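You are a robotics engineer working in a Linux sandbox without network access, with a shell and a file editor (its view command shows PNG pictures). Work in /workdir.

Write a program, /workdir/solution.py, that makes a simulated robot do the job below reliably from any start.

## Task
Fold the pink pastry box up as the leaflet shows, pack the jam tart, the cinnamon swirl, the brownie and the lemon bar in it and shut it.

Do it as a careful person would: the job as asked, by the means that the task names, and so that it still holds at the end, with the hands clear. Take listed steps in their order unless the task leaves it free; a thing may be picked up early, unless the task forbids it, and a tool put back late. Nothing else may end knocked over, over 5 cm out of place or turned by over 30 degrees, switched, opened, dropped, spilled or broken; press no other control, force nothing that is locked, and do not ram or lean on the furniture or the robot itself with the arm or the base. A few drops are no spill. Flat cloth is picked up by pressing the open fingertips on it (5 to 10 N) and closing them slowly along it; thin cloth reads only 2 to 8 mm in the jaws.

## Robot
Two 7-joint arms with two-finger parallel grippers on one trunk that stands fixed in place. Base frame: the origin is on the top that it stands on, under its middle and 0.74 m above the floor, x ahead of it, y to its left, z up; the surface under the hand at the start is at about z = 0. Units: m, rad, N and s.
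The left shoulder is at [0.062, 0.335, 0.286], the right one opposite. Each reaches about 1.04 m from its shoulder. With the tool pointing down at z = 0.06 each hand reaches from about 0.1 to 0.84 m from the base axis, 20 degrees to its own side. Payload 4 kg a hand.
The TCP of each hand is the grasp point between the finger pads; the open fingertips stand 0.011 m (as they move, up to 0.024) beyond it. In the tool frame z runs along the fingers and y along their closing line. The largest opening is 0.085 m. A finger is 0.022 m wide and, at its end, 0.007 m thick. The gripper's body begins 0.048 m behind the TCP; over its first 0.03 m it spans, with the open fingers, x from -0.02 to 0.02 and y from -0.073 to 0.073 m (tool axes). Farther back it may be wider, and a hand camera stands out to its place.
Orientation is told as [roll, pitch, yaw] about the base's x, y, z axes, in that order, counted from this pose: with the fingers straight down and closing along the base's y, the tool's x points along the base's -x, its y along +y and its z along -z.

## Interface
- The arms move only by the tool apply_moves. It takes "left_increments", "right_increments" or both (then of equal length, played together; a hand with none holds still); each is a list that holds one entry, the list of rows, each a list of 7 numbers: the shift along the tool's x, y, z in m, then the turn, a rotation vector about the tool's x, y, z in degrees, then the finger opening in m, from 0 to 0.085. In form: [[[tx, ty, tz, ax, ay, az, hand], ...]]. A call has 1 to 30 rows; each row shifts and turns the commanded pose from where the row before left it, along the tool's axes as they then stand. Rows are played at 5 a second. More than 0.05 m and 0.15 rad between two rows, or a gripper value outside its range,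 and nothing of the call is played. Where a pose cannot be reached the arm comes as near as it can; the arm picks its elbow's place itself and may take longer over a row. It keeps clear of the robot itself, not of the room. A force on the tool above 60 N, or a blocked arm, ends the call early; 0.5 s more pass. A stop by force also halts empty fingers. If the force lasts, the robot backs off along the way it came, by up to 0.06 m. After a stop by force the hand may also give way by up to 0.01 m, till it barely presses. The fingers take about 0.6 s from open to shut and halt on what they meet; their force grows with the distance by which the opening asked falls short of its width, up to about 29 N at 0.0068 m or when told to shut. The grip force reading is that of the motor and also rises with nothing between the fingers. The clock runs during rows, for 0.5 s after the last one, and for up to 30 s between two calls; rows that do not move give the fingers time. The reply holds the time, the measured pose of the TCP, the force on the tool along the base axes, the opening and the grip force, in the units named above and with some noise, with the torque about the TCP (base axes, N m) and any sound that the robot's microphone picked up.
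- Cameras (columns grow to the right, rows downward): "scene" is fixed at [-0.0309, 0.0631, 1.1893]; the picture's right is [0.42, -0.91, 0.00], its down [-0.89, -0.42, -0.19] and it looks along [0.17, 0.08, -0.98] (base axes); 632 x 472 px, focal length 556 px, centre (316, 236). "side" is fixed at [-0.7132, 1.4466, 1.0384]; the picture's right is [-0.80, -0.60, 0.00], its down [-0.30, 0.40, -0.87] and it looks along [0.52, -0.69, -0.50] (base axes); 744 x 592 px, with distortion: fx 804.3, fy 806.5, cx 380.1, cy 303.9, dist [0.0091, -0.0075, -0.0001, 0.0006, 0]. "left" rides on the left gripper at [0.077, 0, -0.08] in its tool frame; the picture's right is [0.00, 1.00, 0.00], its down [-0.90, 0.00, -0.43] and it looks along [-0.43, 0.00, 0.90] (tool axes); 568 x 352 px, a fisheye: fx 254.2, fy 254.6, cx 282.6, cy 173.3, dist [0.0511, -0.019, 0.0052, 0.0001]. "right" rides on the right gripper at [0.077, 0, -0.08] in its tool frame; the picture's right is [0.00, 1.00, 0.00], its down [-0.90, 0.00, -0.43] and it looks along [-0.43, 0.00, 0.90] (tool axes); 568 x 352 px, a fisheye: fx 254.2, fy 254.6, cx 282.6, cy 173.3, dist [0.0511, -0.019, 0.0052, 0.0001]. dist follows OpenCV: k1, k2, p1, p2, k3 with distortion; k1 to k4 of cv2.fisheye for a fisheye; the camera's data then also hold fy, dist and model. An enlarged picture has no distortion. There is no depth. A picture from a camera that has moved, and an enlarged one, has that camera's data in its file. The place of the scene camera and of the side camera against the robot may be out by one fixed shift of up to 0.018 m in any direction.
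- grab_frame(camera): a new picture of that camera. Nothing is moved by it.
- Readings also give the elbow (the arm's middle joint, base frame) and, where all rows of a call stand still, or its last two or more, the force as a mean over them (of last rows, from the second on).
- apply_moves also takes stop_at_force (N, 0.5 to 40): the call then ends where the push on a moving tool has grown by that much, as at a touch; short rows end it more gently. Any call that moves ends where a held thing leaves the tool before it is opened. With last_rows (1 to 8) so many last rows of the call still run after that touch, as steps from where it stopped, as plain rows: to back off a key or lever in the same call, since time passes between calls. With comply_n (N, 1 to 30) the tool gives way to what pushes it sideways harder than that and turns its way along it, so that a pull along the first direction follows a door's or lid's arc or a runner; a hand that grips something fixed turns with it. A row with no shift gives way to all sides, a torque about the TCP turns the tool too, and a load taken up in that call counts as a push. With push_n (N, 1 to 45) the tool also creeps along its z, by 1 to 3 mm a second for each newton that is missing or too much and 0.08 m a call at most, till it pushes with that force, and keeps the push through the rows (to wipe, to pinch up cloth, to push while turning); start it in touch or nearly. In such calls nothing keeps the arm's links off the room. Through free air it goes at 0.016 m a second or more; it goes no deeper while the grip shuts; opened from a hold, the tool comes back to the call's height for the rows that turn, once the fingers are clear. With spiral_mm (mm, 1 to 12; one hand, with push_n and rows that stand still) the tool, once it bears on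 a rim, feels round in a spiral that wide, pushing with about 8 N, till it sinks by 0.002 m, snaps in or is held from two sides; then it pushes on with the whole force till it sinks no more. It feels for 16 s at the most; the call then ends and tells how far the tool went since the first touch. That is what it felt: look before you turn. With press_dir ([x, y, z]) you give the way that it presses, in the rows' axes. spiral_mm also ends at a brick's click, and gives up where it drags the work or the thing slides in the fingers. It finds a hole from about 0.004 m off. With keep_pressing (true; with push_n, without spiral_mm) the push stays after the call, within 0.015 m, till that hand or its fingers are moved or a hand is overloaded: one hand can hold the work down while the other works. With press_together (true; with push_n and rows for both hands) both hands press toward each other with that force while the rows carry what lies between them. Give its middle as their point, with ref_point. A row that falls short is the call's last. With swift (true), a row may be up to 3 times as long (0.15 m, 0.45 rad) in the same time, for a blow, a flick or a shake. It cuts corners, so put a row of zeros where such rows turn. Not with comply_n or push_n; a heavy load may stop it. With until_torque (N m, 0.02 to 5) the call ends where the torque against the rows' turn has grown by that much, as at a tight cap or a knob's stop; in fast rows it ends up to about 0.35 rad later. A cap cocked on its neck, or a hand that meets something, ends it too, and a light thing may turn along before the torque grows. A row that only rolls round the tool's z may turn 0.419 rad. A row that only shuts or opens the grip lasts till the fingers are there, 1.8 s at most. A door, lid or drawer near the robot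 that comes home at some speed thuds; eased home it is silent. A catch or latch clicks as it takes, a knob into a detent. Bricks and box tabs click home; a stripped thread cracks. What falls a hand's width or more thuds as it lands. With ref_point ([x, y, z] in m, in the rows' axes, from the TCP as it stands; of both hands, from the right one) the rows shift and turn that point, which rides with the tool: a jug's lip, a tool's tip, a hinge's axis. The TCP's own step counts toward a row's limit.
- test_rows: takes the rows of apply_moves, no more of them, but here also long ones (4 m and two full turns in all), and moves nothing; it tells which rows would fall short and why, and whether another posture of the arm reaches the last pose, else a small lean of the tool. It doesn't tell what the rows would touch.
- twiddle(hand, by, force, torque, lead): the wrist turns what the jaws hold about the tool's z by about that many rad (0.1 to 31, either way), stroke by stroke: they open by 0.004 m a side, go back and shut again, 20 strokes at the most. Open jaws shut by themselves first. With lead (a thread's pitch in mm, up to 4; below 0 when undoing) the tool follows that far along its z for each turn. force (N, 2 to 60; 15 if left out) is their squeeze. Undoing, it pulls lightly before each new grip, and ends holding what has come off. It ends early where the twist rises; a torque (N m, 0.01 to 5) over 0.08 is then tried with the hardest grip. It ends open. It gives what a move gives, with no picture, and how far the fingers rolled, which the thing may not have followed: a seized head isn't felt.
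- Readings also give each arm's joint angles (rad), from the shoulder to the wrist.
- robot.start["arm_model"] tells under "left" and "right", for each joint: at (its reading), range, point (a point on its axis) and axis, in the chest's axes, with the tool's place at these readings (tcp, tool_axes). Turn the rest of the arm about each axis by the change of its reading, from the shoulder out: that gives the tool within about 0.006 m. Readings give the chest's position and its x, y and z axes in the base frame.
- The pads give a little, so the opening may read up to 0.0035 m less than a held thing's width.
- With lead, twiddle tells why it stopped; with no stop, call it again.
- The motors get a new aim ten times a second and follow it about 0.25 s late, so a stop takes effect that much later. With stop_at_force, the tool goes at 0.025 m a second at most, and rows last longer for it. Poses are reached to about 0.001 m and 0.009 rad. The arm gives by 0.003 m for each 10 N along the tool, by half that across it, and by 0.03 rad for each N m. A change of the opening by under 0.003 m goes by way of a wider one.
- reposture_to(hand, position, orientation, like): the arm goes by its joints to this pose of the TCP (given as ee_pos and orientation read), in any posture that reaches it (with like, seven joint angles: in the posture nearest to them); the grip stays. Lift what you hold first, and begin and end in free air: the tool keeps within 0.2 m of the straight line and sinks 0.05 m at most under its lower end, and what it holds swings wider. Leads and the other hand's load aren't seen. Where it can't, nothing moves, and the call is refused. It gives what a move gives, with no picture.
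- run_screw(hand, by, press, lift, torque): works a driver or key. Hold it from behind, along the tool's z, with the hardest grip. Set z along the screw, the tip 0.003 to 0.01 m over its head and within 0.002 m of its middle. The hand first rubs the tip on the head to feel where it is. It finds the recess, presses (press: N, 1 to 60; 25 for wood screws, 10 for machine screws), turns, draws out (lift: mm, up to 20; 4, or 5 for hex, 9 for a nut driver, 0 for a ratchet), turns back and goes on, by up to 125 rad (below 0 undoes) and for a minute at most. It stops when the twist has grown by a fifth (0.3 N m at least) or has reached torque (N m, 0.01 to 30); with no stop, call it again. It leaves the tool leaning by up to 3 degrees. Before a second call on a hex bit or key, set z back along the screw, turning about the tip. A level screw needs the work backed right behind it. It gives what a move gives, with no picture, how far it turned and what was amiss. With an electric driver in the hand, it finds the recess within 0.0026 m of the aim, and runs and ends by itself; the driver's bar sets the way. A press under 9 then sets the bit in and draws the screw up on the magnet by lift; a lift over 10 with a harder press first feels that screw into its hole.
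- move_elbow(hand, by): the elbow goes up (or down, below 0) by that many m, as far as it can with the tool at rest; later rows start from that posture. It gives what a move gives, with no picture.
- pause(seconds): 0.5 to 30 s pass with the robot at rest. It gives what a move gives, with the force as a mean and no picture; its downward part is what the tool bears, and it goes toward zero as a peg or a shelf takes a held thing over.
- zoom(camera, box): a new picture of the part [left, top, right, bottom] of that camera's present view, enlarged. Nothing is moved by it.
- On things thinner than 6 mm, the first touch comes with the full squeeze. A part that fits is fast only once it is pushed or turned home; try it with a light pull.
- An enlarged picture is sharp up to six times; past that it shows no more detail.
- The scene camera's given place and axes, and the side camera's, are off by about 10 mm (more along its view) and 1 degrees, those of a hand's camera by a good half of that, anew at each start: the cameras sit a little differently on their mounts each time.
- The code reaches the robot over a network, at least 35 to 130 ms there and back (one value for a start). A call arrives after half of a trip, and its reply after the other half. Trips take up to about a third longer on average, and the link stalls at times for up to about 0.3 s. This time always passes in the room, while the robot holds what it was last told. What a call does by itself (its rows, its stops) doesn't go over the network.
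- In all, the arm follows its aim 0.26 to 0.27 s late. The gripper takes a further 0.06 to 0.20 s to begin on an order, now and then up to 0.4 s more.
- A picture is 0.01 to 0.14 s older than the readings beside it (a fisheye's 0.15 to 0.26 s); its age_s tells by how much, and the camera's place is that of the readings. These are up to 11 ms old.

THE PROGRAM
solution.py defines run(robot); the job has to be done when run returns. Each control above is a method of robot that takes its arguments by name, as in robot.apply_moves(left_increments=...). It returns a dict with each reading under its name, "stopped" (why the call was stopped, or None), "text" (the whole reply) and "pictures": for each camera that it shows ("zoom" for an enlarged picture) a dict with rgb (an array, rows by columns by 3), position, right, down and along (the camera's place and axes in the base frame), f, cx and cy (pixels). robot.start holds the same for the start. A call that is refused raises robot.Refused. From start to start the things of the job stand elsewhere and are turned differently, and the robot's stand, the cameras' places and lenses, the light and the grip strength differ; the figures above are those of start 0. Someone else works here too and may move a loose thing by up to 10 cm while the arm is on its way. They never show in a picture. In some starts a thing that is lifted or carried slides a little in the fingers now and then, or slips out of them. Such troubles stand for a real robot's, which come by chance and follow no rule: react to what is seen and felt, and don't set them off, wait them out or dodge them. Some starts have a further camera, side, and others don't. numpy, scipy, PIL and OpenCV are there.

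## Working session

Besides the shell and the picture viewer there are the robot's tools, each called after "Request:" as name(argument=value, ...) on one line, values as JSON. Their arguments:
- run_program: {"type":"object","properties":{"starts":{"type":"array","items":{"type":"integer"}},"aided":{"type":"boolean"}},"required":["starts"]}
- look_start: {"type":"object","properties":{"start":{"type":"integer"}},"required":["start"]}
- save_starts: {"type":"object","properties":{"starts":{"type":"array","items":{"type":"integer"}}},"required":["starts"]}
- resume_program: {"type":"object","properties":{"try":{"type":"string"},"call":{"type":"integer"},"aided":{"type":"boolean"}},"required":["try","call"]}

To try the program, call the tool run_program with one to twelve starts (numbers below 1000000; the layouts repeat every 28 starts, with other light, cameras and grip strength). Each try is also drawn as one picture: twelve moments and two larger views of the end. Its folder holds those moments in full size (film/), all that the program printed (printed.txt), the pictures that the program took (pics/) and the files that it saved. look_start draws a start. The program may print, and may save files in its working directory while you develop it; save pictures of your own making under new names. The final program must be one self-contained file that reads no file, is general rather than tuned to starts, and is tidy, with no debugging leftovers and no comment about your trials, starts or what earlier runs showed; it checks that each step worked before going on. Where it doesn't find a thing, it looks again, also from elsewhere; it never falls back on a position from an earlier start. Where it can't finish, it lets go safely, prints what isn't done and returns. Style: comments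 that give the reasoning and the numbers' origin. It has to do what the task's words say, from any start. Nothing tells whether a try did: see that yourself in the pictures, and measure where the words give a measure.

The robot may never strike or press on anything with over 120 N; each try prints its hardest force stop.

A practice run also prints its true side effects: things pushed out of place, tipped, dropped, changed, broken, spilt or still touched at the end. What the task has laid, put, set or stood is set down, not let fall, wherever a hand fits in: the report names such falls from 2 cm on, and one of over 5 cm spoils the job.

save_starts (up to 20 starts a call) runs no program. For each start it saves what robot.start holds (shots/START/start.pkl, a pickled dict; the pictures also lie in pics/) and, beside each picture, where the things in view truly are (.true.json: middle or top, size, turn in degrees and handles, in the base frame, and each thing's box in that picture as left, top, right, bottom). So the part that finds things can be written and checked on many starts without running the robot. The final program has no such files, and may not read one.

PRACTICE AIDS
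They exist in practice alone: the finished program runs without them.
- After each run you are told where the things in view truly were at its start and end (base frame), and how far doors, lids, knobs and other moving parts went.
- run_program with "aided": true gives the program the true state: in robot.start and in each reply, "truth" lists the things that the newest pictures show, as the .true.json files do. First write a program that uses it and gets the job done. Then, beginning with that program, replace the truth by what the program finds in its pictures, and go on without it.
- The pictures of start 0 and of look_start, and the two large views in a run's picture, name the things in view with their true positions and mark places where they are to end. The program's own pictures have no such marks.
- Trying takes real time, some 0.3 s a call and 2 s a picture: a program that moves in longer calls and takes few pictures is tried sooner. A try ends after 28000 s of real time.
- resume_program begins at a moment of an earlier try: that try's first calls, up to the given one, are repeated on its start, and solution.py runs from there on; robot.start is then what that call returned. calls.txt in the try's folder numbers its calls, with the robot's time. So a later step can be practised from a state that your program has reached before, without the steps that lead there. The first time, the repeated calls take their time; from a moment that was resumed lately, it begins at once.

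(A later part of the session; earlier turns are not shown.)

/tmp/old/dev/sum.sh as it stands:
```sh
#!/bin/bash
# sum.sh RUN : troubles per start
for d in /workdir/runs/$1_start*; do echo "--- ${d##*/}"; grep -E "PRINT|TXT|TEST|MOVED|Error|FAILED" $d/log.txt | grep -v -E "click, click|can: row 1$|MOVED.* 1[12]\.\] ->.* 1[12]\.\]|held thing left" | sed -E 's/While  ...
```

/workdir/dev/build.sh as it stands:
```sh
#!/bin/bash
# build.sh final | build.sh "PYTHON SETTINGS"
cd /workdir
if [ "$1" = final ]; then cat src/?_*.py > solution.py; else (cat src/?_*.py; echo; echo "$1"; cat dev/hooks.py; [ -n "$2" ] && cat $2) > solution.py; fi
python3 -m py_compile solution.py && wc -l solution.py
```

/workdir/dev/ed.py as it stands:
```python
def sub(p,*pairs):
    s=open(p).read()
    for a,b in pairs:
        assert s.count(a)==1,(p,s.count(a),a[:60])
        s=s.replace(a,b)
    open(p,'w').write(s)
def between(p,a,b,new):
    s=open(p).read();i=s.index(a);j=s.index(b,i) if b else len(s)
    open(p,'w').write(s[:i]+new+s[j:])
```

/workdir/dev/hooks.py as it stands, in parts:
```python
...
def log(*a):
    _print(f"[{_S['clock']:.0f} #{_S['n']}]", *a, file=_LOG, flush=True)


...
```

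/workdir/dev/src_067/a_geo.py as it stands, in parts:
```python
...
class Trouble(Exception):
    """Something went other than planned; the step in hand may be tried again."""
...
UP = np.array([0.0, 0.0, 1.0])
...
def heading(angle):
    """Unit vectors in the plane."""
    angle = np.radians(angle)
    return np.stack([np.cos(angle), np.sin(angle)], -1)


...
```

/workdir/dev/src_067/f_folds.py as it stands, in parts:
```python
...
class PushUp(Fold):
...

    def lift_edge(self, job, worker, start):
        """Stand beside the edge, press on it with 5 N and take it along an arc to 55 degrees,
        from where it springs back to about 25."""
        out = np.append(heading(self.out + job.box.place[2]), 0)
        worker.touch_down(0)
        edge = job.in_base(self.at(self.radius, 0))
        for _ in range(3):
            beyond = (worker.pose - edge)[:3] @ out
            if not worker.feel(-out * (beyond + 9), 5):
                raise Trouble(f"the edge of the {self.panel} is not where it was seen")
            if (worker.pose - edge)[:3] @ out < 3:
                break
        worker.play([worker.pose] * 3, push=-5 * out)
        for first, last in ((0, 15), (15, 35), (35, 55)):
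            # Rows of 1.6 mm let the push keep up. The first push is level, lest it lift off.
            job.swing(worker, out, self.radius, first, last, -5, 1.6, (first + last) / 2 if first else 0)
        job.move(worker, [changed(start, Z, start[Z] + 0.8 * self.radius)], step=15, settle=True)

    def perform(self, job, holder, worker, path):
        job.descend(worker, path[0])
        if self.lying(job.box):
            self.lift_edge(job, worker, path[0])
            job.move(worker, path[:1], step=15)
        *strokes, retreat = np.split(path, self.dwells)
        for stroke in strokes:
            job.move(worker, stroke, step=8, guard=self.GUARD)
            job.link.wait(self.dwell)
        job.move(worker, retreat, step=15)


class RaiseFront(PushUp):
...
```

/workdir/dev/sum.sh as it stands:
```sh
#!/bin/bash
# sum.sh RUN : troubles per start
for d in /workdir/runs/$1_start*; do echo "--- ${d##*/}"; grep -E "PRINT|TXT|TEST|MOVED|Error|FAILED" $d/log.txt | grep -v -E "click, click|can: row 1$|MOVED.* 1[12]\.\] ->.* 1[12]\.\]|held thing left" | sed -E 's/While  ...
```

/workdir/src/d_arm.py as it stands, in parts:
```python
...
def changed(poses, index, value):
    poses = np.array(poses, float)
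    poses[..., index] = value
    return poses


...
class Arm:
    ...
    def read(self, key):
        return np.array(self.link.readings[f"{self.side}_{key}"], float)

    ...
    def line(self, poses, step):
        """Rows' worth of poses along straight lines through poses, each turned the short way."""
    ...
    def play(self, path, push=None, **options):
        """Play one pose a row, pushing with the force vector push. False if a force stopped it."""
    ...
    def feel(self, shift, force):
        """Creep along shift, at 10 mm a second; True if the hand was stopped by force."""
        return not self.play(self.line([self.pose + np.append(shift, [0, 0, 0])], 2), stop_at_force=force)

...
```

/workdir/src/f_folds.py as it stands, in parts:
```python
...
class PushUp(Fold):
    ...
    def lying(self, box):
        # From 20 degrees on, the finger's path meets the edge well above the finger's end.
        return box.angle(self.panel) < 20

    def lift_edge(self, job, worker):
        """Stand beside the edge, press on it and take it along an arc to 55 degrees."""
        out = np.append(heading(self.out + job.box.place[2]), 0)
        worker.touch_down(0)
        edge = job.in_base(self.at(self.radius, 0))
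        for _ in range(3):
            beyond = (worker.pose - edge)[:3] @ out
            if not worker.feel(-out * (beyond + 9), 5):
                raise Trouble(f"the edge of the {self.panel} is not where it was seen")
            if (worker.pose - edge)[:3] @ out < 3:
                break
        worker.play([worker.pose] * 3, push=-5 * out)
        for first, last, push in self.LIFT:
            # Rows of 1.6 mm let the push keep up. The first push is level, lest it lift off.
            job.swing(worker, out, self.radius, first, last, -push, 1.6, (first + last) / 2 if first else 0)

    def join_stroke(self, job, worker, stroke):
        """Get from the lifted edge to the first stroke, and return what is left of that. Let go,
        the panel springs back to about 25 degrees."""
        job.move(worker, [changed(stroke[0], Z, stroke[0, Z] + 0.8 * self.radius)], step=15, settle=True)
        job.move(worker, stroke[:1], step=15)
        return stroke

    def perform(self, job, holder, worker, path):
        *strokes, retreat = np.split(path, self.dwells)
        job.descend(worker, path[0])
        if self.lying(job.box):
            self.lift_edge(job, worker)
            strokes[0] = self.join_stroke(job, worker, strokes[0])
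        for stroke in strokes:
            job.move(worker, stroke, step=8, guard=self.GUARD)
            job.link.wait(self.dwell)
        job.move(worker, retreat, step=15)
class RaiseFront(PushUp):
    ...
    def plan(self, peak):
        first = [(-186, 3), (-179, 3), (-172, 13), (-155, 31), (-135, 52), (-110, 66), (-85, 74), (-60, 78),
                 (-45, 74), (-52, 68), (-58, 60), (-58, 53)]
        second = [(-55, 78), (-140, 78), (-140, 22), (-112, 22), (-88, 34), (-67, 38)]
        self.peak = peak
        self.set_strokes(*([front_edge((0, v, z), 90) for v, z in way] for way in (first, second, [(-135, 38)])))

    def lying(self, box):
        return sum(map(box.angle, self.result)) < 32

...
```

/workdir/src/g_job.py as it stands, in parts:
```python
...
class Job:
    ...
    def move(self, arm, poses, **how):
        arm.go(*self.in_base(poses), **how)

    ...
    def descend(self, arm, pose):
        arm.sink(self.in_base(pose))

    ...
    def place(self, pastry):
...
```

Request:
run_program(starts=[307,330,312,313,317,325], aided=true)

```text
start 307: the program ran to its end; ended at 581 s after 257 calls; force stops 0; side effects: none; picture: runs/075_start307/film.png
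truly, at the start (base frame, m): pink pastry box middle [0.17, 0.166, 0.001], turned -131.0 degrees; jam tart middle [0.098, -0.208, 0.017], turned 82.0 degrees; pink pastry box inside top [0.171, 0.165, 0.002], turned -131.0 degrees; cinnamon swirl middle [0.106, -0.125, 0.017], turned 122.0 degrees; brownie middle [0.006, -0.193, 0.017], turned 90.0 degrees; lemon bar middle [0.015, -0.111, 0.017], turned 2.0 degrees; pink pastry box lid flap middle [0.375, -0.012, 0.001], turned to 0.0 degrees (shut 90.0, open 0.0); pink pastry box lid middle [0.31, 0.045, 0.001], turned to 0.0 degrees (shut 90.0, open 0.0); pink pastry box right lid wing middle [0.248, -0.032, 0.001], turned to 0.0 degrees (shut 90.0, open 0.0); pink pastry box left lid wing middle [0.377, 0.117, 0.001], turned to 0.0 degrees (shut 90.0, open 0.0); pink pastry box back wall middle [0.241, 0.104, 0.001], turned to -0.0 degrees (shut 90.0, open 0.0); pink pastry box right back ear middle [0.17, 0.023, 0.001], turned to 0.0 degrees (shut 90.0, open 0.0); pink pastry box left back ear middle [0.311, 0.186, 0.001], turned to 0.0 degrees (shut 90.0, open 0.0); pink pastry box right side middle [0.099, 0.084, 0.001], turned to -0.0 degrees (shut 90.0, open 0.0); pink pastry box left side middle [0.241, 0.247, 0.001], turned to -0.0 degrees (shut 90.0, open 0.0); serving slate middle [0.057, -0.16, 0.004], turned 82.0 degrees
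truly, at the end (base frame, m): pink pastry box middle [0.342, -0.064, 0.001], turned -155.0 degrees; jam tart middle [0.098, -0.208, 0.017], turned 82.0 degrees; pink pastry box inside top [0.342, -0.065, 0.002], turned -155.0 degrees; cinnamon swirl middle [0.106, -0.125, 0.017], turned 122.0 degrees; brownie middle [0.006, -0.193, 0.017], turned 90.0 degrees; lemon bar middle [0.015, -0.111, 0.017], turned 2.0 degrees; pink pastry box wall top middle [0.315, -0.005, 0.055], turned to 88.7 degrees (shut 90.0, open 0.0); pink pastry box left back ear middle [0.455, -0.115, 0.028], turned to -0.4 degrees (shut 90.0, open 0.0); pink pastry box right back ear middle [0.307, -0.183, 0.028], turned to -0.3 degrees (shut 90.0, open 0.0); pink pastry box left side middle [0.416, -0.03, 0.028], turned to 89.2 degrees (shut 90.0, open 0.0); pink pastry box right side middle [0.268, -0.098, 0.028], turned to 89.2 degrees (shut 90.0, open 0.0); pink pastry box back wall middle [0.381, -0.15, 0.001], turned to 0.1 degrees (shut 90.0, open 0.0); pink pastry box right front ear middle [0.267, -0.027, 0.028], turned to 89.6 degrees (shut 90.0, open 0.0); pink pastry box inner wall middle [0.316, -0.008, 0.029], turned to 90.5 degrees (shut 90.0, open 0.0); pink pastry box front wall middle [0.314, -0.003, 0.028], turned to 89.5 degrees (shut 90.0, open 0.0); pink pastry box left front ear middle [0.362, 0.016, 0.028], turned to 89.6 degrees (shut 90.0, open 0.0)
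truly, parts that move: pink pastry box lid flap turns from 90 (shut) to 0 (open) degrees: 0 at the start, 0 to 0 on the way, 0 at the end; pink pastry box lid turns from 90 (shut) to 0 (open) degrees: 0 at the start, -0.3 to 0 on the way, -0.2 at the end; pink pastry box right lid wing turns from 90 (shut) to 0 (open) degrees: 0 at the start, 0 to 0.1 on the way, 0.1 at the end; pink pastry box left lid wing turns from 90 (shut) to 0 (open) degrees: 0 at the start, 0 to 0.1 on the way, 0.1 at the end; pink pastry box back wall turns from 90 (shut) to 0 (open) degrees: -0 at the start, -0.1 to 0.5 on the way, 0.1 at the end; pink pastry box right back ear turns from 90 (shut) to 0 (open) degrees: 0 at the start, -11.3 to 0.2 on the way, -0.3 at the end; pink pastry box left back ear turns from 90 (shut) to 0 (open) degrees: 0 at the start, -12.1 to 0.3 on the way, -0.4 at the end; pink pastry box right side turns from 90 (shut) to 0 (open) degrees: -0 at the start, -0 to 143.3 on the way, 89.2 at the end

start 330: the program ran to its end; ended at 541 s after 240 calls; force stops 0; side effects: none; picture: runs/075_start330/film.png
truly, at the start (base frame, m): pink pastry box middle [0.167, 0.165, 0.001], turned -108.0 degrees; jam tart middle [0.301, -0.153, 0.017], turned 142.0 degrees; pink pastry box inside top [0.169, 0.165, 0.002], turned -108.0 degrees; cinnamon swirl middle [0.232, -0.105, 0.017], turned -178.0 degrees; brownie middle [0.243, -0.227, 0.017], turned 150.0 degrees; lemon bar middle [0.176, -0.178, 0.017], turned 62.0 degrees; pink pastry box lid flap middle [0.426, 0.084, 0.001], turned to 0.0 degrees (shut 90.0, open 0.0); pink pastry box lid middle [0.344, 0.11, 0.001], turned to 0.0 degrees (shut 90.0, open 0.0); pink pastry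 box right lid wing middle [0.317, 0.015, 0.001], turned to 0.0 degrees (shut 90.0, open 0.0); pink pastry box left lid wing middle [0.376, 0.202, 0.001], turned to 0.0 degrees (shut 90.0, open 0.0); pink pastry box back wall middle [0.257, 0.137, 0.001], turned to -0.0 degrees (shut 90.0, open 0.0); pink pastry box right back ear middle [0.224, 0.034, 0.001], turned to 0.0 degrees (shut 90.0, open 0.0); pink pastry box left back ear middle [0.289, 0.24, 0.001], turned to 0.0 degrees (shut 90.0, open 0.0); serving slate middle [0.239, -0.166, 0.004], turned 142.0 degrees; pink pastry box right side middle [0.135, 0.062, 0.001], turned to -0.0 degrees (shut 90.0, open 0.0); pink pastry box left side middle [0.2, 0.268, 0.001], turned to -0.0 degrees (shut 90.0, open 0.0)
truly, at the end (base frame, m): pink pastry box middle [0.365, 0.155, 0.001], turned 31.0 degrees; jam tart middle [0.301, -0.153, 0.017], turned 142.0 degrees; pink pastry box inside top [0.365, 0.156, 0.002], turned 31.0 degrees; cinnamon swirl middle [0.232, -0.105, 0.017], turned -178.0 degrees; brownie middle [0.243, -0.227, 0.017], turned 150.0 degrees; lemon bar middle [0.176, -0.178, 0.017], turned 62.0 degrees; pink pastry box inner wall middle [0.44, 0.029, 0.019], turned to 1.4 degrees (shut 90.0, open 0.0); pink pastry box right back ear middle [0.39, 0.279, 0.028], turned to -0.4 degrees (shut 90.0, open 0.0); pink pastry box left back ear middle [0.246, 0.193, 0.028], turned to -0.3 degrees (shut 90.0, open 0.0); pink pastry box right side middle [0.437, 0.198, 0.028], turned to 84.3 degrees (shut 90.0, open 0.0); pink pastry box left side middle [0.294, 0.113, 0.028], turned to 85.9 degrees (shut 90.0, open 0.0); pink pastry box back wall middle [0.317, 0.236, 0.001], turned to -0.0 degrees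 (shut 90.0, open 0.0); pink pastry box wall top middle [0.428, 0.049, 0.003], turned to 32.8 degrees (shut 90.0, open 0.0); pink pastry box right front ear middle [0.447, 0.125, 0.031], turned to 83.8 degrees (shut 90.0, open 0.0); pink pastry box left front ear middle [0.354, 0.069, 0.03], turned to 83.6 degrees (shut 90.0, open 0.0); pink pastry box front wall middle [0.413, 0.074, 0.001], turned to 0.4 degrees (shut 90.0, open 0.0)
truly, parts that move: pink pastry box lid flap turns from 90 (shut) to 0 (open) degrees: 0 at the start, 0 to 0 on the way, 0 at the end; pink pastry box lid turns from 90 (shut) to 0 (open) degrees: 0 at the start, -0.1 to 0 on the way, 0 at the end; pink pastry box right lid wing turns from 90 (shut) to 0 (open) degrees: 0 at the start, 0 to 0.1 on the way, 0.1 at the end; pink pastry box left lid wing turns from 90 (shut) to 0 (open) degrees: 0 at the start, 0 to 0.3 on the way, 0.3 at the end; pink pastry box back wall turns from 90 (shut) to 0 (open) degrees: -0 at the start, -0.1 to 0.2 on the way, -0 at the end; pink pastry box right back ear turns from 90 (shut) to 0 (open) degrees: 0 at the start, -9.1 to 0.2 on the way, -0.4 at the end; pink pastry box left back ear turns from 90 (shut) to 0 (open) degrees: 0 at the start, -14.2 to 0.2 on the way, -0.3 at the end; pink pastry box right side turns from 90 (shut) to 0 (open) degrees: -0 at the start, -0 to 142.2 on the way, 84.3 at the end

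start 312: the program ran to its end; ended at 574 s after 255 calls; force stops 0; side effects: none; picture: runs/075_start312/film.png
truly, at the start (base frame, m): pink pastry box middle [0.197, 0.054, 0.001], turned -91.0 degrees; jam tart middle [0.215, -0.234, 0.017], turned -68.0 degrees; pink pastry box inside top [0.198, 0.054, 0.002], turned -91.0 degrees; cinnamon swirl middle [0.25, -0.31, 0.017], turned -28.0 degrees; brownie middle [0.302, -0.2, 0.017], turned -60.0 degrees; lemon bar middle [0.336, -0.276, 0.017], turned -148.0 degrees; pink pastry box right lid wing middle [0.384, -0.047, 0.001], turned to 0.0 degrees (shut 90.0, open 0.0); pink pastry box lid flap middle [0.468, 0.05, 0.001], turned to 0.0 degrees (shut 90.0, open 0.0); pink pastry box lid middle [0.382, 0.051, 0.001], turned to 0.0 degrees (shut 90.0, open 0.0); pink pastry box right back ear middle [0.289, -0.055, 0.001], turned to 0.0 degrees (shut 90.0, open 0.0); pink pastry box back wall middle [0.291, 0.053, 0.001], turned to -0.0 degrees (shut 90.0, open 0.0); pink pastry box left lid wing middle [0.386, 0.149, 0.001], turned to 0.0 degrees (shut 90.0, open 0.0); serving slate middle [0.275, -0.255, 0.004], turned -68.0 degrees; pink pastry box right side middle [0.196, -0.054, 0.001], turned to -0.0 degrees (shut 90.0, open 0.0); pink pastry box left back ear middle [0.292, 0.16, 0.001], turned to 0.0 degrees (shut 90.0, open 0.0); pink pastry box left side middle [0.198, 0.162, 0.001], turned to -0.0 degrees (shut 90.0, open 0.0)
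truly, at the end (base frame, m): pink pastry box middle [0.345, 0.057, 0.001], turned 30.0 degrees; jam tart middle [0.215, -0.234, 0.017], turned -68.0 degrees; pink pastry box inside top [0.344, 0.058, 0.002], turned 30.0 degrees; cinnamon swirl middle [0.25, -0.31, 0.017], turned -28.0 degrees; brownie middle [0.302, -0.2, 0.017], turned -60.0 degrees; lemon bar middle [0.336, -0.276, 0.017], turned -148.0 degrees; pink pastry box wall top middle [0.377, 0.001, 0.055], turned to 88.9 degrees (shut 90.0, open 0.0); pink pastry box right back ear middle [0.369, 0.179, 0.028], turned to -0.4 degrees (shut 90.0, open 0.0); pink pastry box left back ear middle [0.226, 0.096, 0.028], turned to -3.6 degrees (shut 90.0, open 0.0); pink pastry box right side middle [0.415, 0.098, 0.028], turned to 89.2 degrees (shut 90.0, open 0.0); pink pastry box back wall middle [0.298, 0.139, 0.001], turned to 0.2 degrees (shut 90.0, open 0.0); pink pastry box left side middle [0.274, 0.016, 0.028], turned to 89.2 degrees (shut 90.0, open 0.0); pink pastry box left front ear middle [0.332, -0.025, 0.028], turned to 89.6 degrees (shut 90.0, open 0.0); pink pastry box inner wall middle [0.376, 0.003, 0.029], turned to 90.3 degrees (shut 90.0, open 0.0); pink pastry box front wall middle [0.378, -0.001, 0.028], turned to 89.5 degrees (shut 90.0, open 0.0); pink pastry box right front ear middle [0.422, 0.027, 0.028], turned to 89.6 degrees (shut 90.0, open 0.0)
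truly, parts that move: pink pastry box right lid wing turns from 90 (shut) to 0 (open) degrees: 0 at the start, 0 to 0.2 on the way, 0.2 at the end; pink pastry box lid flap turns from 90 (shut) to 0 (open) degrees: 0 at the start, 0 to 0 on the way, 0 at the end; pink pastry box lid turns from 90 (shut) to 0 (open) degrees: 0 at the start, -0.2 to 0 on the way, -0.2 at the end; pink pastry box right back ear turns from 90 (shut) to 0 (open) degrees: 0 at the start, -14.2 to 0.4 on the way, -0.4 at the end; pink pastry box back wall turns from 90 (shut) to 0 (open) degrees: -0 at the start, -0 to 1.8 on the way, 0.2 at the end; pink pastry box left lid wing turns from 90 (shut) to 0 (open) degrees: 0 at the start, 0 to 0.2 on the way, 0.2 at the end; pink pastry box right side turns from 90 (shut) to 0 (open) degrees: -0 at the start, -0 to 144.8 on the way, 89.2 at the end; pink pastry box left back ear turns from 90 (shut) to 0 (open) degrees: 0 at the start, -16.3 to 0.3 on the way, -3.6 at the end

start 313: the program ran to its end; ended at 600 s after 264 calls; force stops 0; side effects: none; picture: runs/075_start313/film.png
truly, at the start (base frame, m): pink pastry box middle [0.15, 0.088, 0.001], turned -96.0 degrees; jam tart middle [0.218, -0.304, 0.017], turned -82.0 degrees; pink pastry box inside top [0.152, 0.088, 0.002], turned -96.0 degrees; cinnamon swirl middle [0.233, -0.387, 0.017], turned -42.0 degrees; brownie middle [0.311, -0.294, 0.017], turned -74.0 degrees; lemon bar middle [0.324, -0.376, 0.017], turned -162.0 degrees; pink pastry box right lid wing middle [0.327, -0.03, 0.001], turned to 0.0 degrees (shut 90.0, open 0.0); pink pastry box lid flap middle [0.42, 0.059, 0.001], turned to 0.0 degrees (shut 90.0, open 0.0); pink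 pastry box lid middle [0.334, 0.068, 0.001], turned to 0.0 degrees (shut 90.0, open 0.0); pink pastry box right back ear middle [0.232, -0.029, 0.001], turned to 0.0 degrees (shut 90.0, open 0.0); pink pastry box back wall middle [0.244, 0.078, 0.001], turned to -0.0 degrees (shut 90.0, open 0.0); pink pastry box left lid wing middle [0.348, 0.165, 0.001], turned to 0.0 degrees (shut 90.0, open 0.0); serving slate middle [0.271, -0.34, 0.004], turned -82.0 degrees; pink pastry box right side middle [0.139, -0.02, 0.001], turned to -0.0 degrees (shut 90.0, open 0.0); pink pastry box left back ear middle [0.255, 0.185, 0.001], turned to 0.0 degrees (shut 90.0, open 0.0)
truly, at the end (base frame, m): pink pastry box middle [0.415, -0.005, 0.001], turned -153.0 degrees; jam tart middle [0.218, -0.304, 0.017], turned -82.0 degrees; pink pastry box inside top [0.415, -0.006, 0.002], turned -153.0 degrees; cinnamon swirl middle [0.233, -0.387, 0.017], turned -42.0 degrees; brownie middle [0.311, -0.294, 0.017], turned -74.0 degrees; lemon bar middle [0.324, -0.376, 0.017], turned -162.0 degrees; pink pastry box wall top middle [0.385, 0.053, 0.055], turned to 89.2 degrees (shut 90.0, open 0.0); pink pastry box left back ear middle [0.529, -0.052, 0.028], turned to -0.3 degrees (shut 90.0, open 0.0); pink pastry box right back ear middle [0.384, -0.125, 0.028], turned to -0.4 degrees (shut 90.0, open 0.0); pink pastry box left side middle [0.487, 0.032, 0.028], turned to 89.2 degrees (shut 90.0, open 0.0); pink pastry box right side middle [0.342, -0.042, 0.028], turned to 89.2 degrees (shut 90.0, open 0.0); pink pastry box back wall middle [0.457, -0.089, 0.001], turned to 0.1 degrees (shut 90.0, open 0.0); pink pastry box left front ear middle [0.432, 0.076, 0.028], turned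 to 89.6 degrees (shut 90.0, open 0.0); pink pastry box inner wall middle [0.387, 0.051, 0.028], turned to 90.0 degrees (shut 90.0, open 0.0); pink pastry box front wall middle [0.384, 0.055, 0.028], turned to 89.5 degrees (shut 90.0, open 0.0); pink pastry box right front ear middle [0.339, 0.03, 0.028], turned to 89.6 degrees (shut 90.0, open 0.0)
truly, parts that move: pink pastry box right lid wing turns from 90 (shut) to 0 (open) degrees: 0 at the start, 0 to 0 on the way, 0 at the end; pink pastry box lid flap turns from 90 (shut) to 0 (open) degrees: 0 at the start, 0 to 0 on the way, 0 at the end; pink pastry box lid turns from 90 (shut) to 0 (open) degrees: 0 at the start, -0.3 to 0.2 on the way, -0.2 at the end; pink pastry box right back ear turns from 90 (shut) to 0 (open) degrees: 0 at the start, -14.6 to 0.2 on the way, -0.4 at the end; pink pastry box back wall turns from 90 (shut) to 0 (open) degrees: -0 at the start, -0.2 to 0.7 on the way, 0.1 at the end; pink pastry box left lid wing turns from 90 (shut) to 0 (open) degrees: 0 at the start, 0 to 0.1 on the way, 0.1 at the end; pink pastry box right side turns from 90 (shut) to 0 (open) degrees: -0 at the start, -0 to 145 on the way, 89.2 at the end; pink pastry box left back ear turns from 90 (shut) to 0 (open) degrees: 0 at the start, -12.9 to 0.3 on the way, -0.3 at the end

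start 317: the program ran to its end; ended at 709 s after 287 calls; force stops 0; side effects: none; picture: runs/075_start317/film.png
truly, at the start (base frame, m): pink pastry box middle [0.163, 0.117, 0.001], turned -107.0 degrees; jam tart middle [0.219, -0.152, 0.017], turned 82.0 degrees; pink pastry box inside top [0.164, 0.117, 0.002], turned -107.0 degrees; cinnamon swirl middle [0.227, -0.068, 0.019], turned 122.0 degrees; brownie middle [0.127, -0.137, 0.018], turned 90.0 degrees; lemon bar middle [0.136, -0.055, 0.019], turned 2.0 degrees; pink pastry box left lid wing middle [0.372, 0.156, 0.001], turned to 0.0 degrees (shut 90.0, open 0.0); pink pastry box lid flap middle [0.422, 0.038, 0.001], turned to -0.0 degrees (shut 90.0, open 0.0); pink pastry box lid middle [0.34, 0.063, 0.001], turned to 0.0 degrees (shut 90.0, open 0.0); pink pastry box left back ear middle [0.284, 0.193, 0.001], turned to 0.0 degrees (shut 90.0, open 0.0); pink pastry box back wall middle [0.253, 0.09, 0.001], turned to 0.0 degrees (shut 90.0, open 0.0); pink pastry box right lid wing middle [0.314, -0.032, 0.001], turned to -0.0 degrees (shut 90.0, open 0.0); pink pastry box right back ear middle [0.221, -0.013, 0.001], turned to 0.0 degrees (shut 90.0, open 0.0); pink pastry box left side middle [0.195, 0.221, 0.001], turned to -0.0 degrees (shut 90.0, open 0.0); serving slate middle [0.178, -0.104, 0.005], turned 82.0 degrees; pink pastry box right side middle [0.131, 0.014, 0.001], turned to -0.1 degrees (shut 90.0, open 0.0)
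truly, at the end (base frame, m): pink pastry box middle [0.41, -0.072, 0.001], turned 178.0 degrees; jam tart middle [0.215, -0.173, 0.017], turned 82.0 degrees; pink pastry box inside top [0.41, -0.073, 0.002], turned 178.0 degrees; cinnamon swirl middle [0.222, -0.09, 0.017], turned 122.0 degrees; brownie middle [0.122, -0.158, 0.017], turned 90.0 degrees; lemon bar middle [0.132, -0.076, 0.017], turned 2.0 degrees; pink pastry box left back ear middle [0.49, -0.169, 0.028], turned to -1.0 degrees (shut 90.0, open 0.0); pink pastry box right back ear middle [0.319, -0.161, 0.028], turned to -8.1 degrees (shut 90.0, open 0.0); pink pastry box left side middle [0.493, -0.075, 0.028], turned to 84.4 degrees (shut 90.0, open 0.0); pink pastry box right side middle [0.327, -0.068, 0.028], turned to 86.8 degrees (shut 90.0, open 0.0); pink pastry box back wall middle [0.406, -0.166, 0.001], turned to 0.2 degrees (shut 90.0, open 0.0); pink pastry box left front ear middle [0.467, -0.006, 0.03], turned to 83.8 degrees (shut 90.0, open 0.0); pink pastry box right front ear middle [0.359, -0.002, 0.029], turned to 85.0 degrees (shut 90.0, open 0.0); pink pastry box lid middle [0.402, -0.256, 0.001], turned to -0.2 degrees (shut 90.0, open 0.0); pink pastry box front wall middle [0.414, 0.022, 0.003], turned to 5.0 degrees (shut 90.0, open 0.0); pink pastry box left lid wing middle [0.5, -0.264, 0.001], turned to 0.2 degrees (shut 90.0, open 0.0)
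truly, parts that move: pink pastry box left lid wing turns from 90 (shut) to 0 (open) degrees: 0 at the start, 0 to 0.2 on the way, 0.2 at the end; pink pastry box lid flap turns from 90 (shut) to 0 (open) degrees: -0 at the start, -0 to -0 on the way, 0 at the end; pink pastry box lid turns from 90 (shut) to 0 (open) degrees: 0 at the start, -0.3 to 0 on the way, -0.2 at the end; pink pastry box left back ear turns from 90 (shut) to 0 (open) degrees: 0 at the start, -12.6 to 0.3 on the way, -1 at the end; pink pastry box back wall turns from 90 (shut) to 0 (open) degrees: 0 at the start, -0.1 to 0.2 on the way, 0.2 at the end; pink pastry box right lid wing turns from 90 (shut) to 0 (open) degrees: -0 at the start, -0.1 to 0.1 on the way, 0 at the end; pink pastry box right back ear turns from 90 (shut) to 0 (open) degrees: 0 at the start, -21.2 to 0.3 on the way, -8.1 at the end; pink pastry box left side turns from 90 (shut) to 0 (open) degrees: -0 at the start, -0 to 144 on the way, 84.4 at the end

start 325: the program ran to its end; ended at 526 s after 237 calls; force stops 0; side effects: none; picture: runs/075_start325/film.png
truly, at the start (base frame, m): pink pastry box middle [0.14, 0.027, 0.001], turned -99.0 degrees; jam tart middle [0.331, -0.201, 0.017], turned -135.0 degrees; pink pastry box inside top [0.141, 0.027, 0.002], turned -99.0 degrees; cinnamon swirl middle [0.274, -0.262, 0.017], turned -95.0 degrees; brownie middle [0.395, -0.269, 0.017], turned -127.0 degrees; lemon bar middle [0.337, -0.329, 0.017], turned 145.0 degrees; pink pastry box lid flap middle [0.407, -0.016, 0.001], turned to 0.0 degrees (shut 90.0, open 0.0); pink pastry box lid middle [0.322, -0.003, 0.001], turned to 0.0 degrees (shut 90.0, open 0.0); pink pastry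 box left lid wing middle [0.341, 0.094, 0.001], turned to 0.0 degrees (shut 90.0, open 0.0); pink pastry box right lid wing middle [0.31, -0.1, 0.001], turned to 0.0 degrees (shut 90.0, open 0.0); serving slate middle [0.334, -0.264, 0.004], turned -135.0 degrees; pink pastry box back wall middle [0.233, 0.012, 0.001], turned to -0.0 degrees (shut 90.0, open 0.0); pink pastry box left back ear middle [0.249, 0.119, 0.001], turned to 0.0 degrees (shut 90.0, open 0.0)
truly, at the end (base frame, m): pink pastry box middle [0.356, 0.005, 0.001], turned 49.0 degrees; jam tart middle [0.331, -0.201, 0.017], turned -135.0 degrees; pink pastry box inside top [0.355, 0.006, 0.002], turned 49.0 degrees; cinnamon swirl middle [0.274, -0.262, 0.017], turned -95.0 degrees; brownie middle [0.395, -0.269, 0.017], turned -127.0 degrees; lemon bar middle [0.337, -0.329, 0.017], turned 145.0 degrees; pink pastry box wall top middle [0.405, -0.038, 0.055], turned to 87.6 degrees (shut 90.0, open 0.0); pink pastry box left back ear middle [0.23, 0.002, 0.028], turned to -5.6 degrees (shut 90.0, open 0.0); pink pastry box right back ear middle [0.339, 0.129, 0.028], turned to -4.1 degrees (shut 90.0, open 0.0); pink pastry box left side middle [0.302, -0.057, 0.028], turned to 89.1 degrees (shut 90.0, open 0.0); pink pastry box right side middle [0.409, 0.067, 0.028], turned to 89.1 degrees (shut 90.0, open 0.0); pink pastry box back wall middle [0.284, 0.066, 0.001], turned to 0.1 degrees (shut 90.0, open 0.0); pink pastry box left front ear middle [0.371, -0.077, 0.028], turned to 89.6 degrees (shut 90.0, open 0.0); pink pastry box inner wall middle [0.403, -0.036, 0.029], turned to 91.6 degrees (shut 90.0, open 0.0); pink pastry box front wall middle [0.407, -0.039, 0.028], turned to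 89.5 degrees (shut 90.0, open 0.0); pink pastry box lid middle [0.216, 0.125, 0.001], turned to -0.2 degrees (shut 90.0, open 0.0)
truly, parts that move: pink pastry box lid flap turns from 90 (shut) to 0 (open) degrees: 0 at the start, 0 to 0 on the way, 0 at the end; pink pastry box lid turns from 90 (shut) to 0 (open) degrees: 0 at the start, -0.2 to 0.3 on the way, -0.2 at the end; pink pastry box left lid wing turns from 90 (shut) to 0 (open) degrees: 0 at the start, 0 to 0.2 on the way, 0.2 at the end; pink pastry box right lid wing turns from 90 (shut) to 0 (open) degrees: 0 at the start, 0 to 0.1 on the way, 0.1 at the end; pink pastry box back wall turns from 90 (shut) to 0 (open) degrees: -0 at the start, -0.7 to 2.2 on the way, 0.1 at the end; pink pastry box left back ear turns from 90 (shut) to 0 (open) degrees: 0 at the start, -17.8 to 0.2 on the way, -5.6 at the end; pink pastry box left side turns from 90 (shut) to 0 (open) degrees: -0 at the start, -0 to 145.6 on the way, 89.1 at the end; pink pastry box left front ear turns from 90 (shut) to 0 (open) degrees: -0 at the start, -17.9 to 143.2 on the way, 89.6 at the end
```

```bash
cd /workdir; dev/sum.sh 075; for s in 307 330 312 313 317 325; do f=runs/075_start$s/verbose.txt; n=$(grep "== raise the front" runs/075_start$s/log.txt | sed 's/.*#\([0-9]*\)\].*/\1/'); echo -n "$s: "; awk -v n=$n '{k=substr($1,2)+0; if(k>n) print}' $f | grep -oE "( F=-?[0-9]+)?( T=-?[0-9]+)( I=-?[0-9]+)?" | head -16 | tr -d ' ' | tr '\n' ' '; echo; done; cat /tmp/mockall.txt | cut -c1-200
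```

```text
--- 075_start307
[333 #143]    TXT left hand out of reach, approached as far as the arm can: row 16 (row 16: the arm would meet the robot's body; short by 0.003 m and 
[333 #143] PRINT fold in the front ears: the left arm fell short.
[435 #181] PRINT raise the front wall: the front wall stands at only 2 degrees.
[578 #255] PRINT Not done lock the inner wall; fold in t
--- 075_start312
[276 #117]    TXT right hand out of reach, approached as far as the arm can: row 21 (row 21: the arm would meet the robot's body; short by 0.008 m and
[276 #117] PRINT fold in the front ears: the right arm fell short.
[277 #118]    TXT right hand out of reach, approached as far as the arm can: row 1 (row 1: the arm would meet the robot's body; short by 0.037 m and 0
[277 #119]    TEST right hand would fall short: row 1, 2, 3, 4, 5 (row 1: the arm would meet the robot's body; short by 0.007 m and 0.0 rad; another p
[291 #128]    TXT right hand out of reach, approached as far as the arm can: row 2 (row 2: the arm would meet the robot's body; short by 0.033 m and 0
[292 #129]    TXT right hand out of reach, approached as far as the arm can: row 1 (row 1: the arm would meet the robot's body; short by 0.031 m and 0
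[292 #130]    TEST right hand would fall short: row 1, 2, 4, 5 (row 1: the arm would meet the robot's body; short by 0.008 m and 0.0 rad; another post
[570 #253] PRINT Not done lock the inner wall; fold in t
--- 075_start313
[440 #186] PRINT raise the front wall: the front wall stands at only 2 degrees.
[596 #262] PRINT Not done lock the inner wall; fold in t
--- 075_start317
[544 #220] PRINT raise the front wall: the front wall stands at only 7 degrees.
[623 #252] PRINT raise the front wall: the front wall stands at only 5 degrees.
[702 #283] PRINT raise the front wall: the front wall stands at only 2 degrees.
[706 #285] PRINT Not done raise the front wall; lock the
--- 075_start325
[522 #235] PRINT Not done lock the inner wall; fold in t
--- 075_start330
[454 #192] PRINT raise the front wall: the front wall stands at only 4 degrees.
[494 #214] PRINT raise the front wall: the edge of the front wall is not where it was seen.
[538 #238] PRINT Not done raise the front wall; lock the
307: F=3T=4I=4 F=4T=11I=10 F=4T=30I=17 T=12 T=22I=8 T=33I=14 F=8T=44I=16 F=61T=93I=16 F=70T=54I=6 T=53I=6 F=51T=53I=6 F=56T=54I=6 F=75T=61I=6 F=80T=72I=9 F=88T=94I=14 T=96I=14 
330: F=3T=4I=4 F=4T=12I=12 F=6T=29I=15 T=32 T=28 T=29 T=30 T=34I=2 T=33 
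312: F=3T=4I=4 F=3T=12I=12 F=5T=30I=15 F=47T=102I=13 F=46T=102I=13 F=71T=59I=3 T=57I=3 F=52T=57I=3 F=51T=57I=3 F=57T=58I=3 F=74T=67I=4 F=79T=78I=7 F=81T=92I=10 F=82T=81I=30 T=83I=30 T=98I=34 
313: F=3T=4I=4 F=3T=12I=12 F=4T=33I=15 T=30 T=25 T=26I=2 T=40I=6 F=3T=52I=9 F=10T=65I=12 F=57T=97I=14 F=57T=97I=14 F=68T=56I=4 T=55I=4 T=55I=4 F=51T=55I=4 F=57T=56I=4 
317: F=3T=4I=4 F=2T=13I=13 F=4T=30I=16 F=5T=43I=3 F=4T=32 F=6T=45I=3 F=5T=33 F=6T=46I=3 F=5T=34 
325: F=3T=4I=4 F=3T=12I=12 F=4T=31I=16 F=49T=100I=13 F=49T=101I=13 F=70T=58I=4 T=57I=3 T=57I=3 F=51T=57I=3 F=56T=58I=3 F=75T=65I=4 F=80T=76I=7 T=99I=12 F=88T=96I=14 T=100I=34 T=100I=50 
```

```bash
cd /workdir && python3 - <<'E'
exec(open('dev/ed.py').read())
sub('src/f_folds.py',
('''    def lift_edge(self, job, worker):
        """Stand beside the edge, press on it and take it along an arc to 55 degrees."""''',
'''    def lift_edge(self, job, worker, start):
        """Stand beside the edge, press on it and take it along an arc to 55 degrees, from where
        it springs back to about 25. An edge that gives way to the finger is up already."""'''),
('''                raise Trouble(f"the edge of the {self.panel} is not where it was seen")
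''','''                return
'''),
('''
    def join_stroke(self, job, worker, stroke):
        """Get from the lifted edge to the first stroke, and return what is left of that. Let go,
        the panel springs back to about 25 degrees."""
        job.move(worker, [changed(stroke[0], Z, stroke[0, Z] + 0.8 * self.radius)], step=15, settle=True)
        job.move(worker, stroke[:1], step=15)
        return stroke

    def perform(self, job, holder, worker, path):
        *strokes, retreat = np.split(path, self.dwells)
        job.descend(worker, path[0])
        if self.lying(job.box):
            self.lift_edge(job, worker)
            strokes[0] = self.join_stroke(job, worker, strokes[0])
        for stroke in strokes:
''','''        job.move(worker, [changed(start, Z, start[Z] + 0.8 * self.radius)], step=15, settle=True)

    def begin(self, worker, stroke):
        """Do the part of the first stroke that needs special care, and return the rest."""
        return stroke

    def perform(self, job, holder, worker, path):
        job.descend(worker, path[0])
        if self.lying(job.box):
            self.lift_edge(job, worker, path[0])
            job.move(worker, path[:1], step=15)
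        first, *strokes, retreat = np.split(path, self.dwells)
        for stroke in [self.begin(worker, first), *strokes]:
'''),
('''        first = [(-186, 3), (-179, 3), (-172, 13), (-155, 31), (-135, 52), (-110, 66), (-85, 74), (-60, 78),
                 (-45, 74), (-52, 68), (-58, 60), (-58, 53)]
''','''        first = [(-186, 2), (-162, 30), (-135, 50), (-110, 66), (-85, 74), (-60, 78), (-45, 74), (-52, 68),
                 (-58, 60), (-58, 53)]
'''),
('''    def join_stroke(self, job, worker, stroke):
        # Three creases in a row spring back so far that a new push would jam, and buckle the inner one.
        return stroke[4:]
''','''    def begin(self, job, worker, stroke):
        """This edge springs back to 10 degrees, where a stiff push would jam and buckle the inner crease.
        So the finger leans on it lightly, and rises along the chord of its arc from there to 45."""
        inward = -np.append(heading(self.out + job.box.place[2]), 0)
        worker.feel(9 * inward, 3)
        chord = worker.line([worker.pose + np.append(13 * inward + 28 * UP, np.zeros(3))], 1.6)
        worker.play([worker.pose] * 3 + chord, push=3.5 * inward)
        return stroke[2:]
'''),
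('''    def begin(self, worker, stroke):''','''    def begin(self, job, worker, stroke):'''),
('''self.begin(worker, first)''','''self.begin(job, worker, first)'''))
E
cat /tmp/mockall.txt | cut -c1-150; grep -n "== raise\|choose front" runs/075_start3{30,17,13}/log.txt | cut -c1-150; dev/build.sh 'TRIES=3;STOP_AFTER="raise the front"'
cat > dev/rf2.sh <<'E'
#!/bin/bash
for d in runs/$1_start*; do f=$d/verbose.txt; n=$(grep "== raise the front" $d/log.txt | sed 's/.*#\([0-9]*\)\].*/\1/'); echo -n "${d#runs/}: "; awk -v n=$n '{k=substr($1,2)+0; if(k>n) print}' $f | grep -oE "( F=-?[0-9]+)?( T=-?[0-9]+)( I=-?[0-9]+)?" | head -${2:-14} | tr -d ' ' | tr '\n' ' '; echo; done
E
chmod +x dev/rf2.sh
```

```text
runs/075_start330/log.txt:40:[374 #161] == raise the front wall real 413
runs/075_start330/log.txt:41:[374 #161] choose front wall r [90.  0.] hold [  3.5  58.5 225.   12. ] [367.  153.8  31.2] -> stay (0.1s)
runs/075_start330/log.txt:49:[466 #199] choose front wall r [90.  0.] hold [  3.5  58.5 225.   12. ] [366.5 153.5  30.7] -> stay (0.1s)
runs/075_start330/log.txt:55:[508 #221] choose front wall r [90.  0.] hold [  3.5  58.5 225.   12. ] [365.3 155.9  30.4] -> stay (0.1s)
runs/075_start317/log.txt:45:[415 #177] == raise the front wall real 440
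runs/075_start317/log.txt:46:[415 #177] choose front wall l [270.   0.] hold [  0.  60. 270.  12.] [ 326.5   56.4 -152.8] -> [ 406.5  -73.6 -182.8] (1
runs/075_start317/log.txt:50:[458 #188] choose front wall l [90.  0.] hold [  0.  60. 270.  12.] [ 407.6  -73.8 -182.8] -> stay (0.1s)
runs/075_start317/log.txt:58:[554 #226] choose front wall l [90.  0.] hold [  0.  60. 270.  12.] [ 408.6  -75.3 -182.5] -> stay (0.1s)
runs/075_start317/log.txt:66:[634 #258] choose front wall l [90.  0.] hold [  0.  60. 270.  12.] [ 410.3  -75.  -182.6] -> stay (0.1s)
runs/075_start313/log.txt:40:[359 #154] == raise the front wall real 379
runs/075_start313/log.txt:41:[359 #154] choose front wall l [270.   0.] hold [  0.  60. 270.  12.] [ 410.1   -6.9 -153.8] -> stay (0.1s)
runs/075_start313/log.txt:49:[451 #192] choose front wall l [270.   0.] hold [  0.  60. 270.  12.] [ 412.6   -6.9 -153.5] -> stay (0.1s)
runs/075_start313/log.txt:54:[525 #220] choose front wall l [180.   0.] hold [ -3.5  58.5 315.   12. ] [ 413.    -6.9 -153.5] -> stay (0.1s)
2463 solution.py
```

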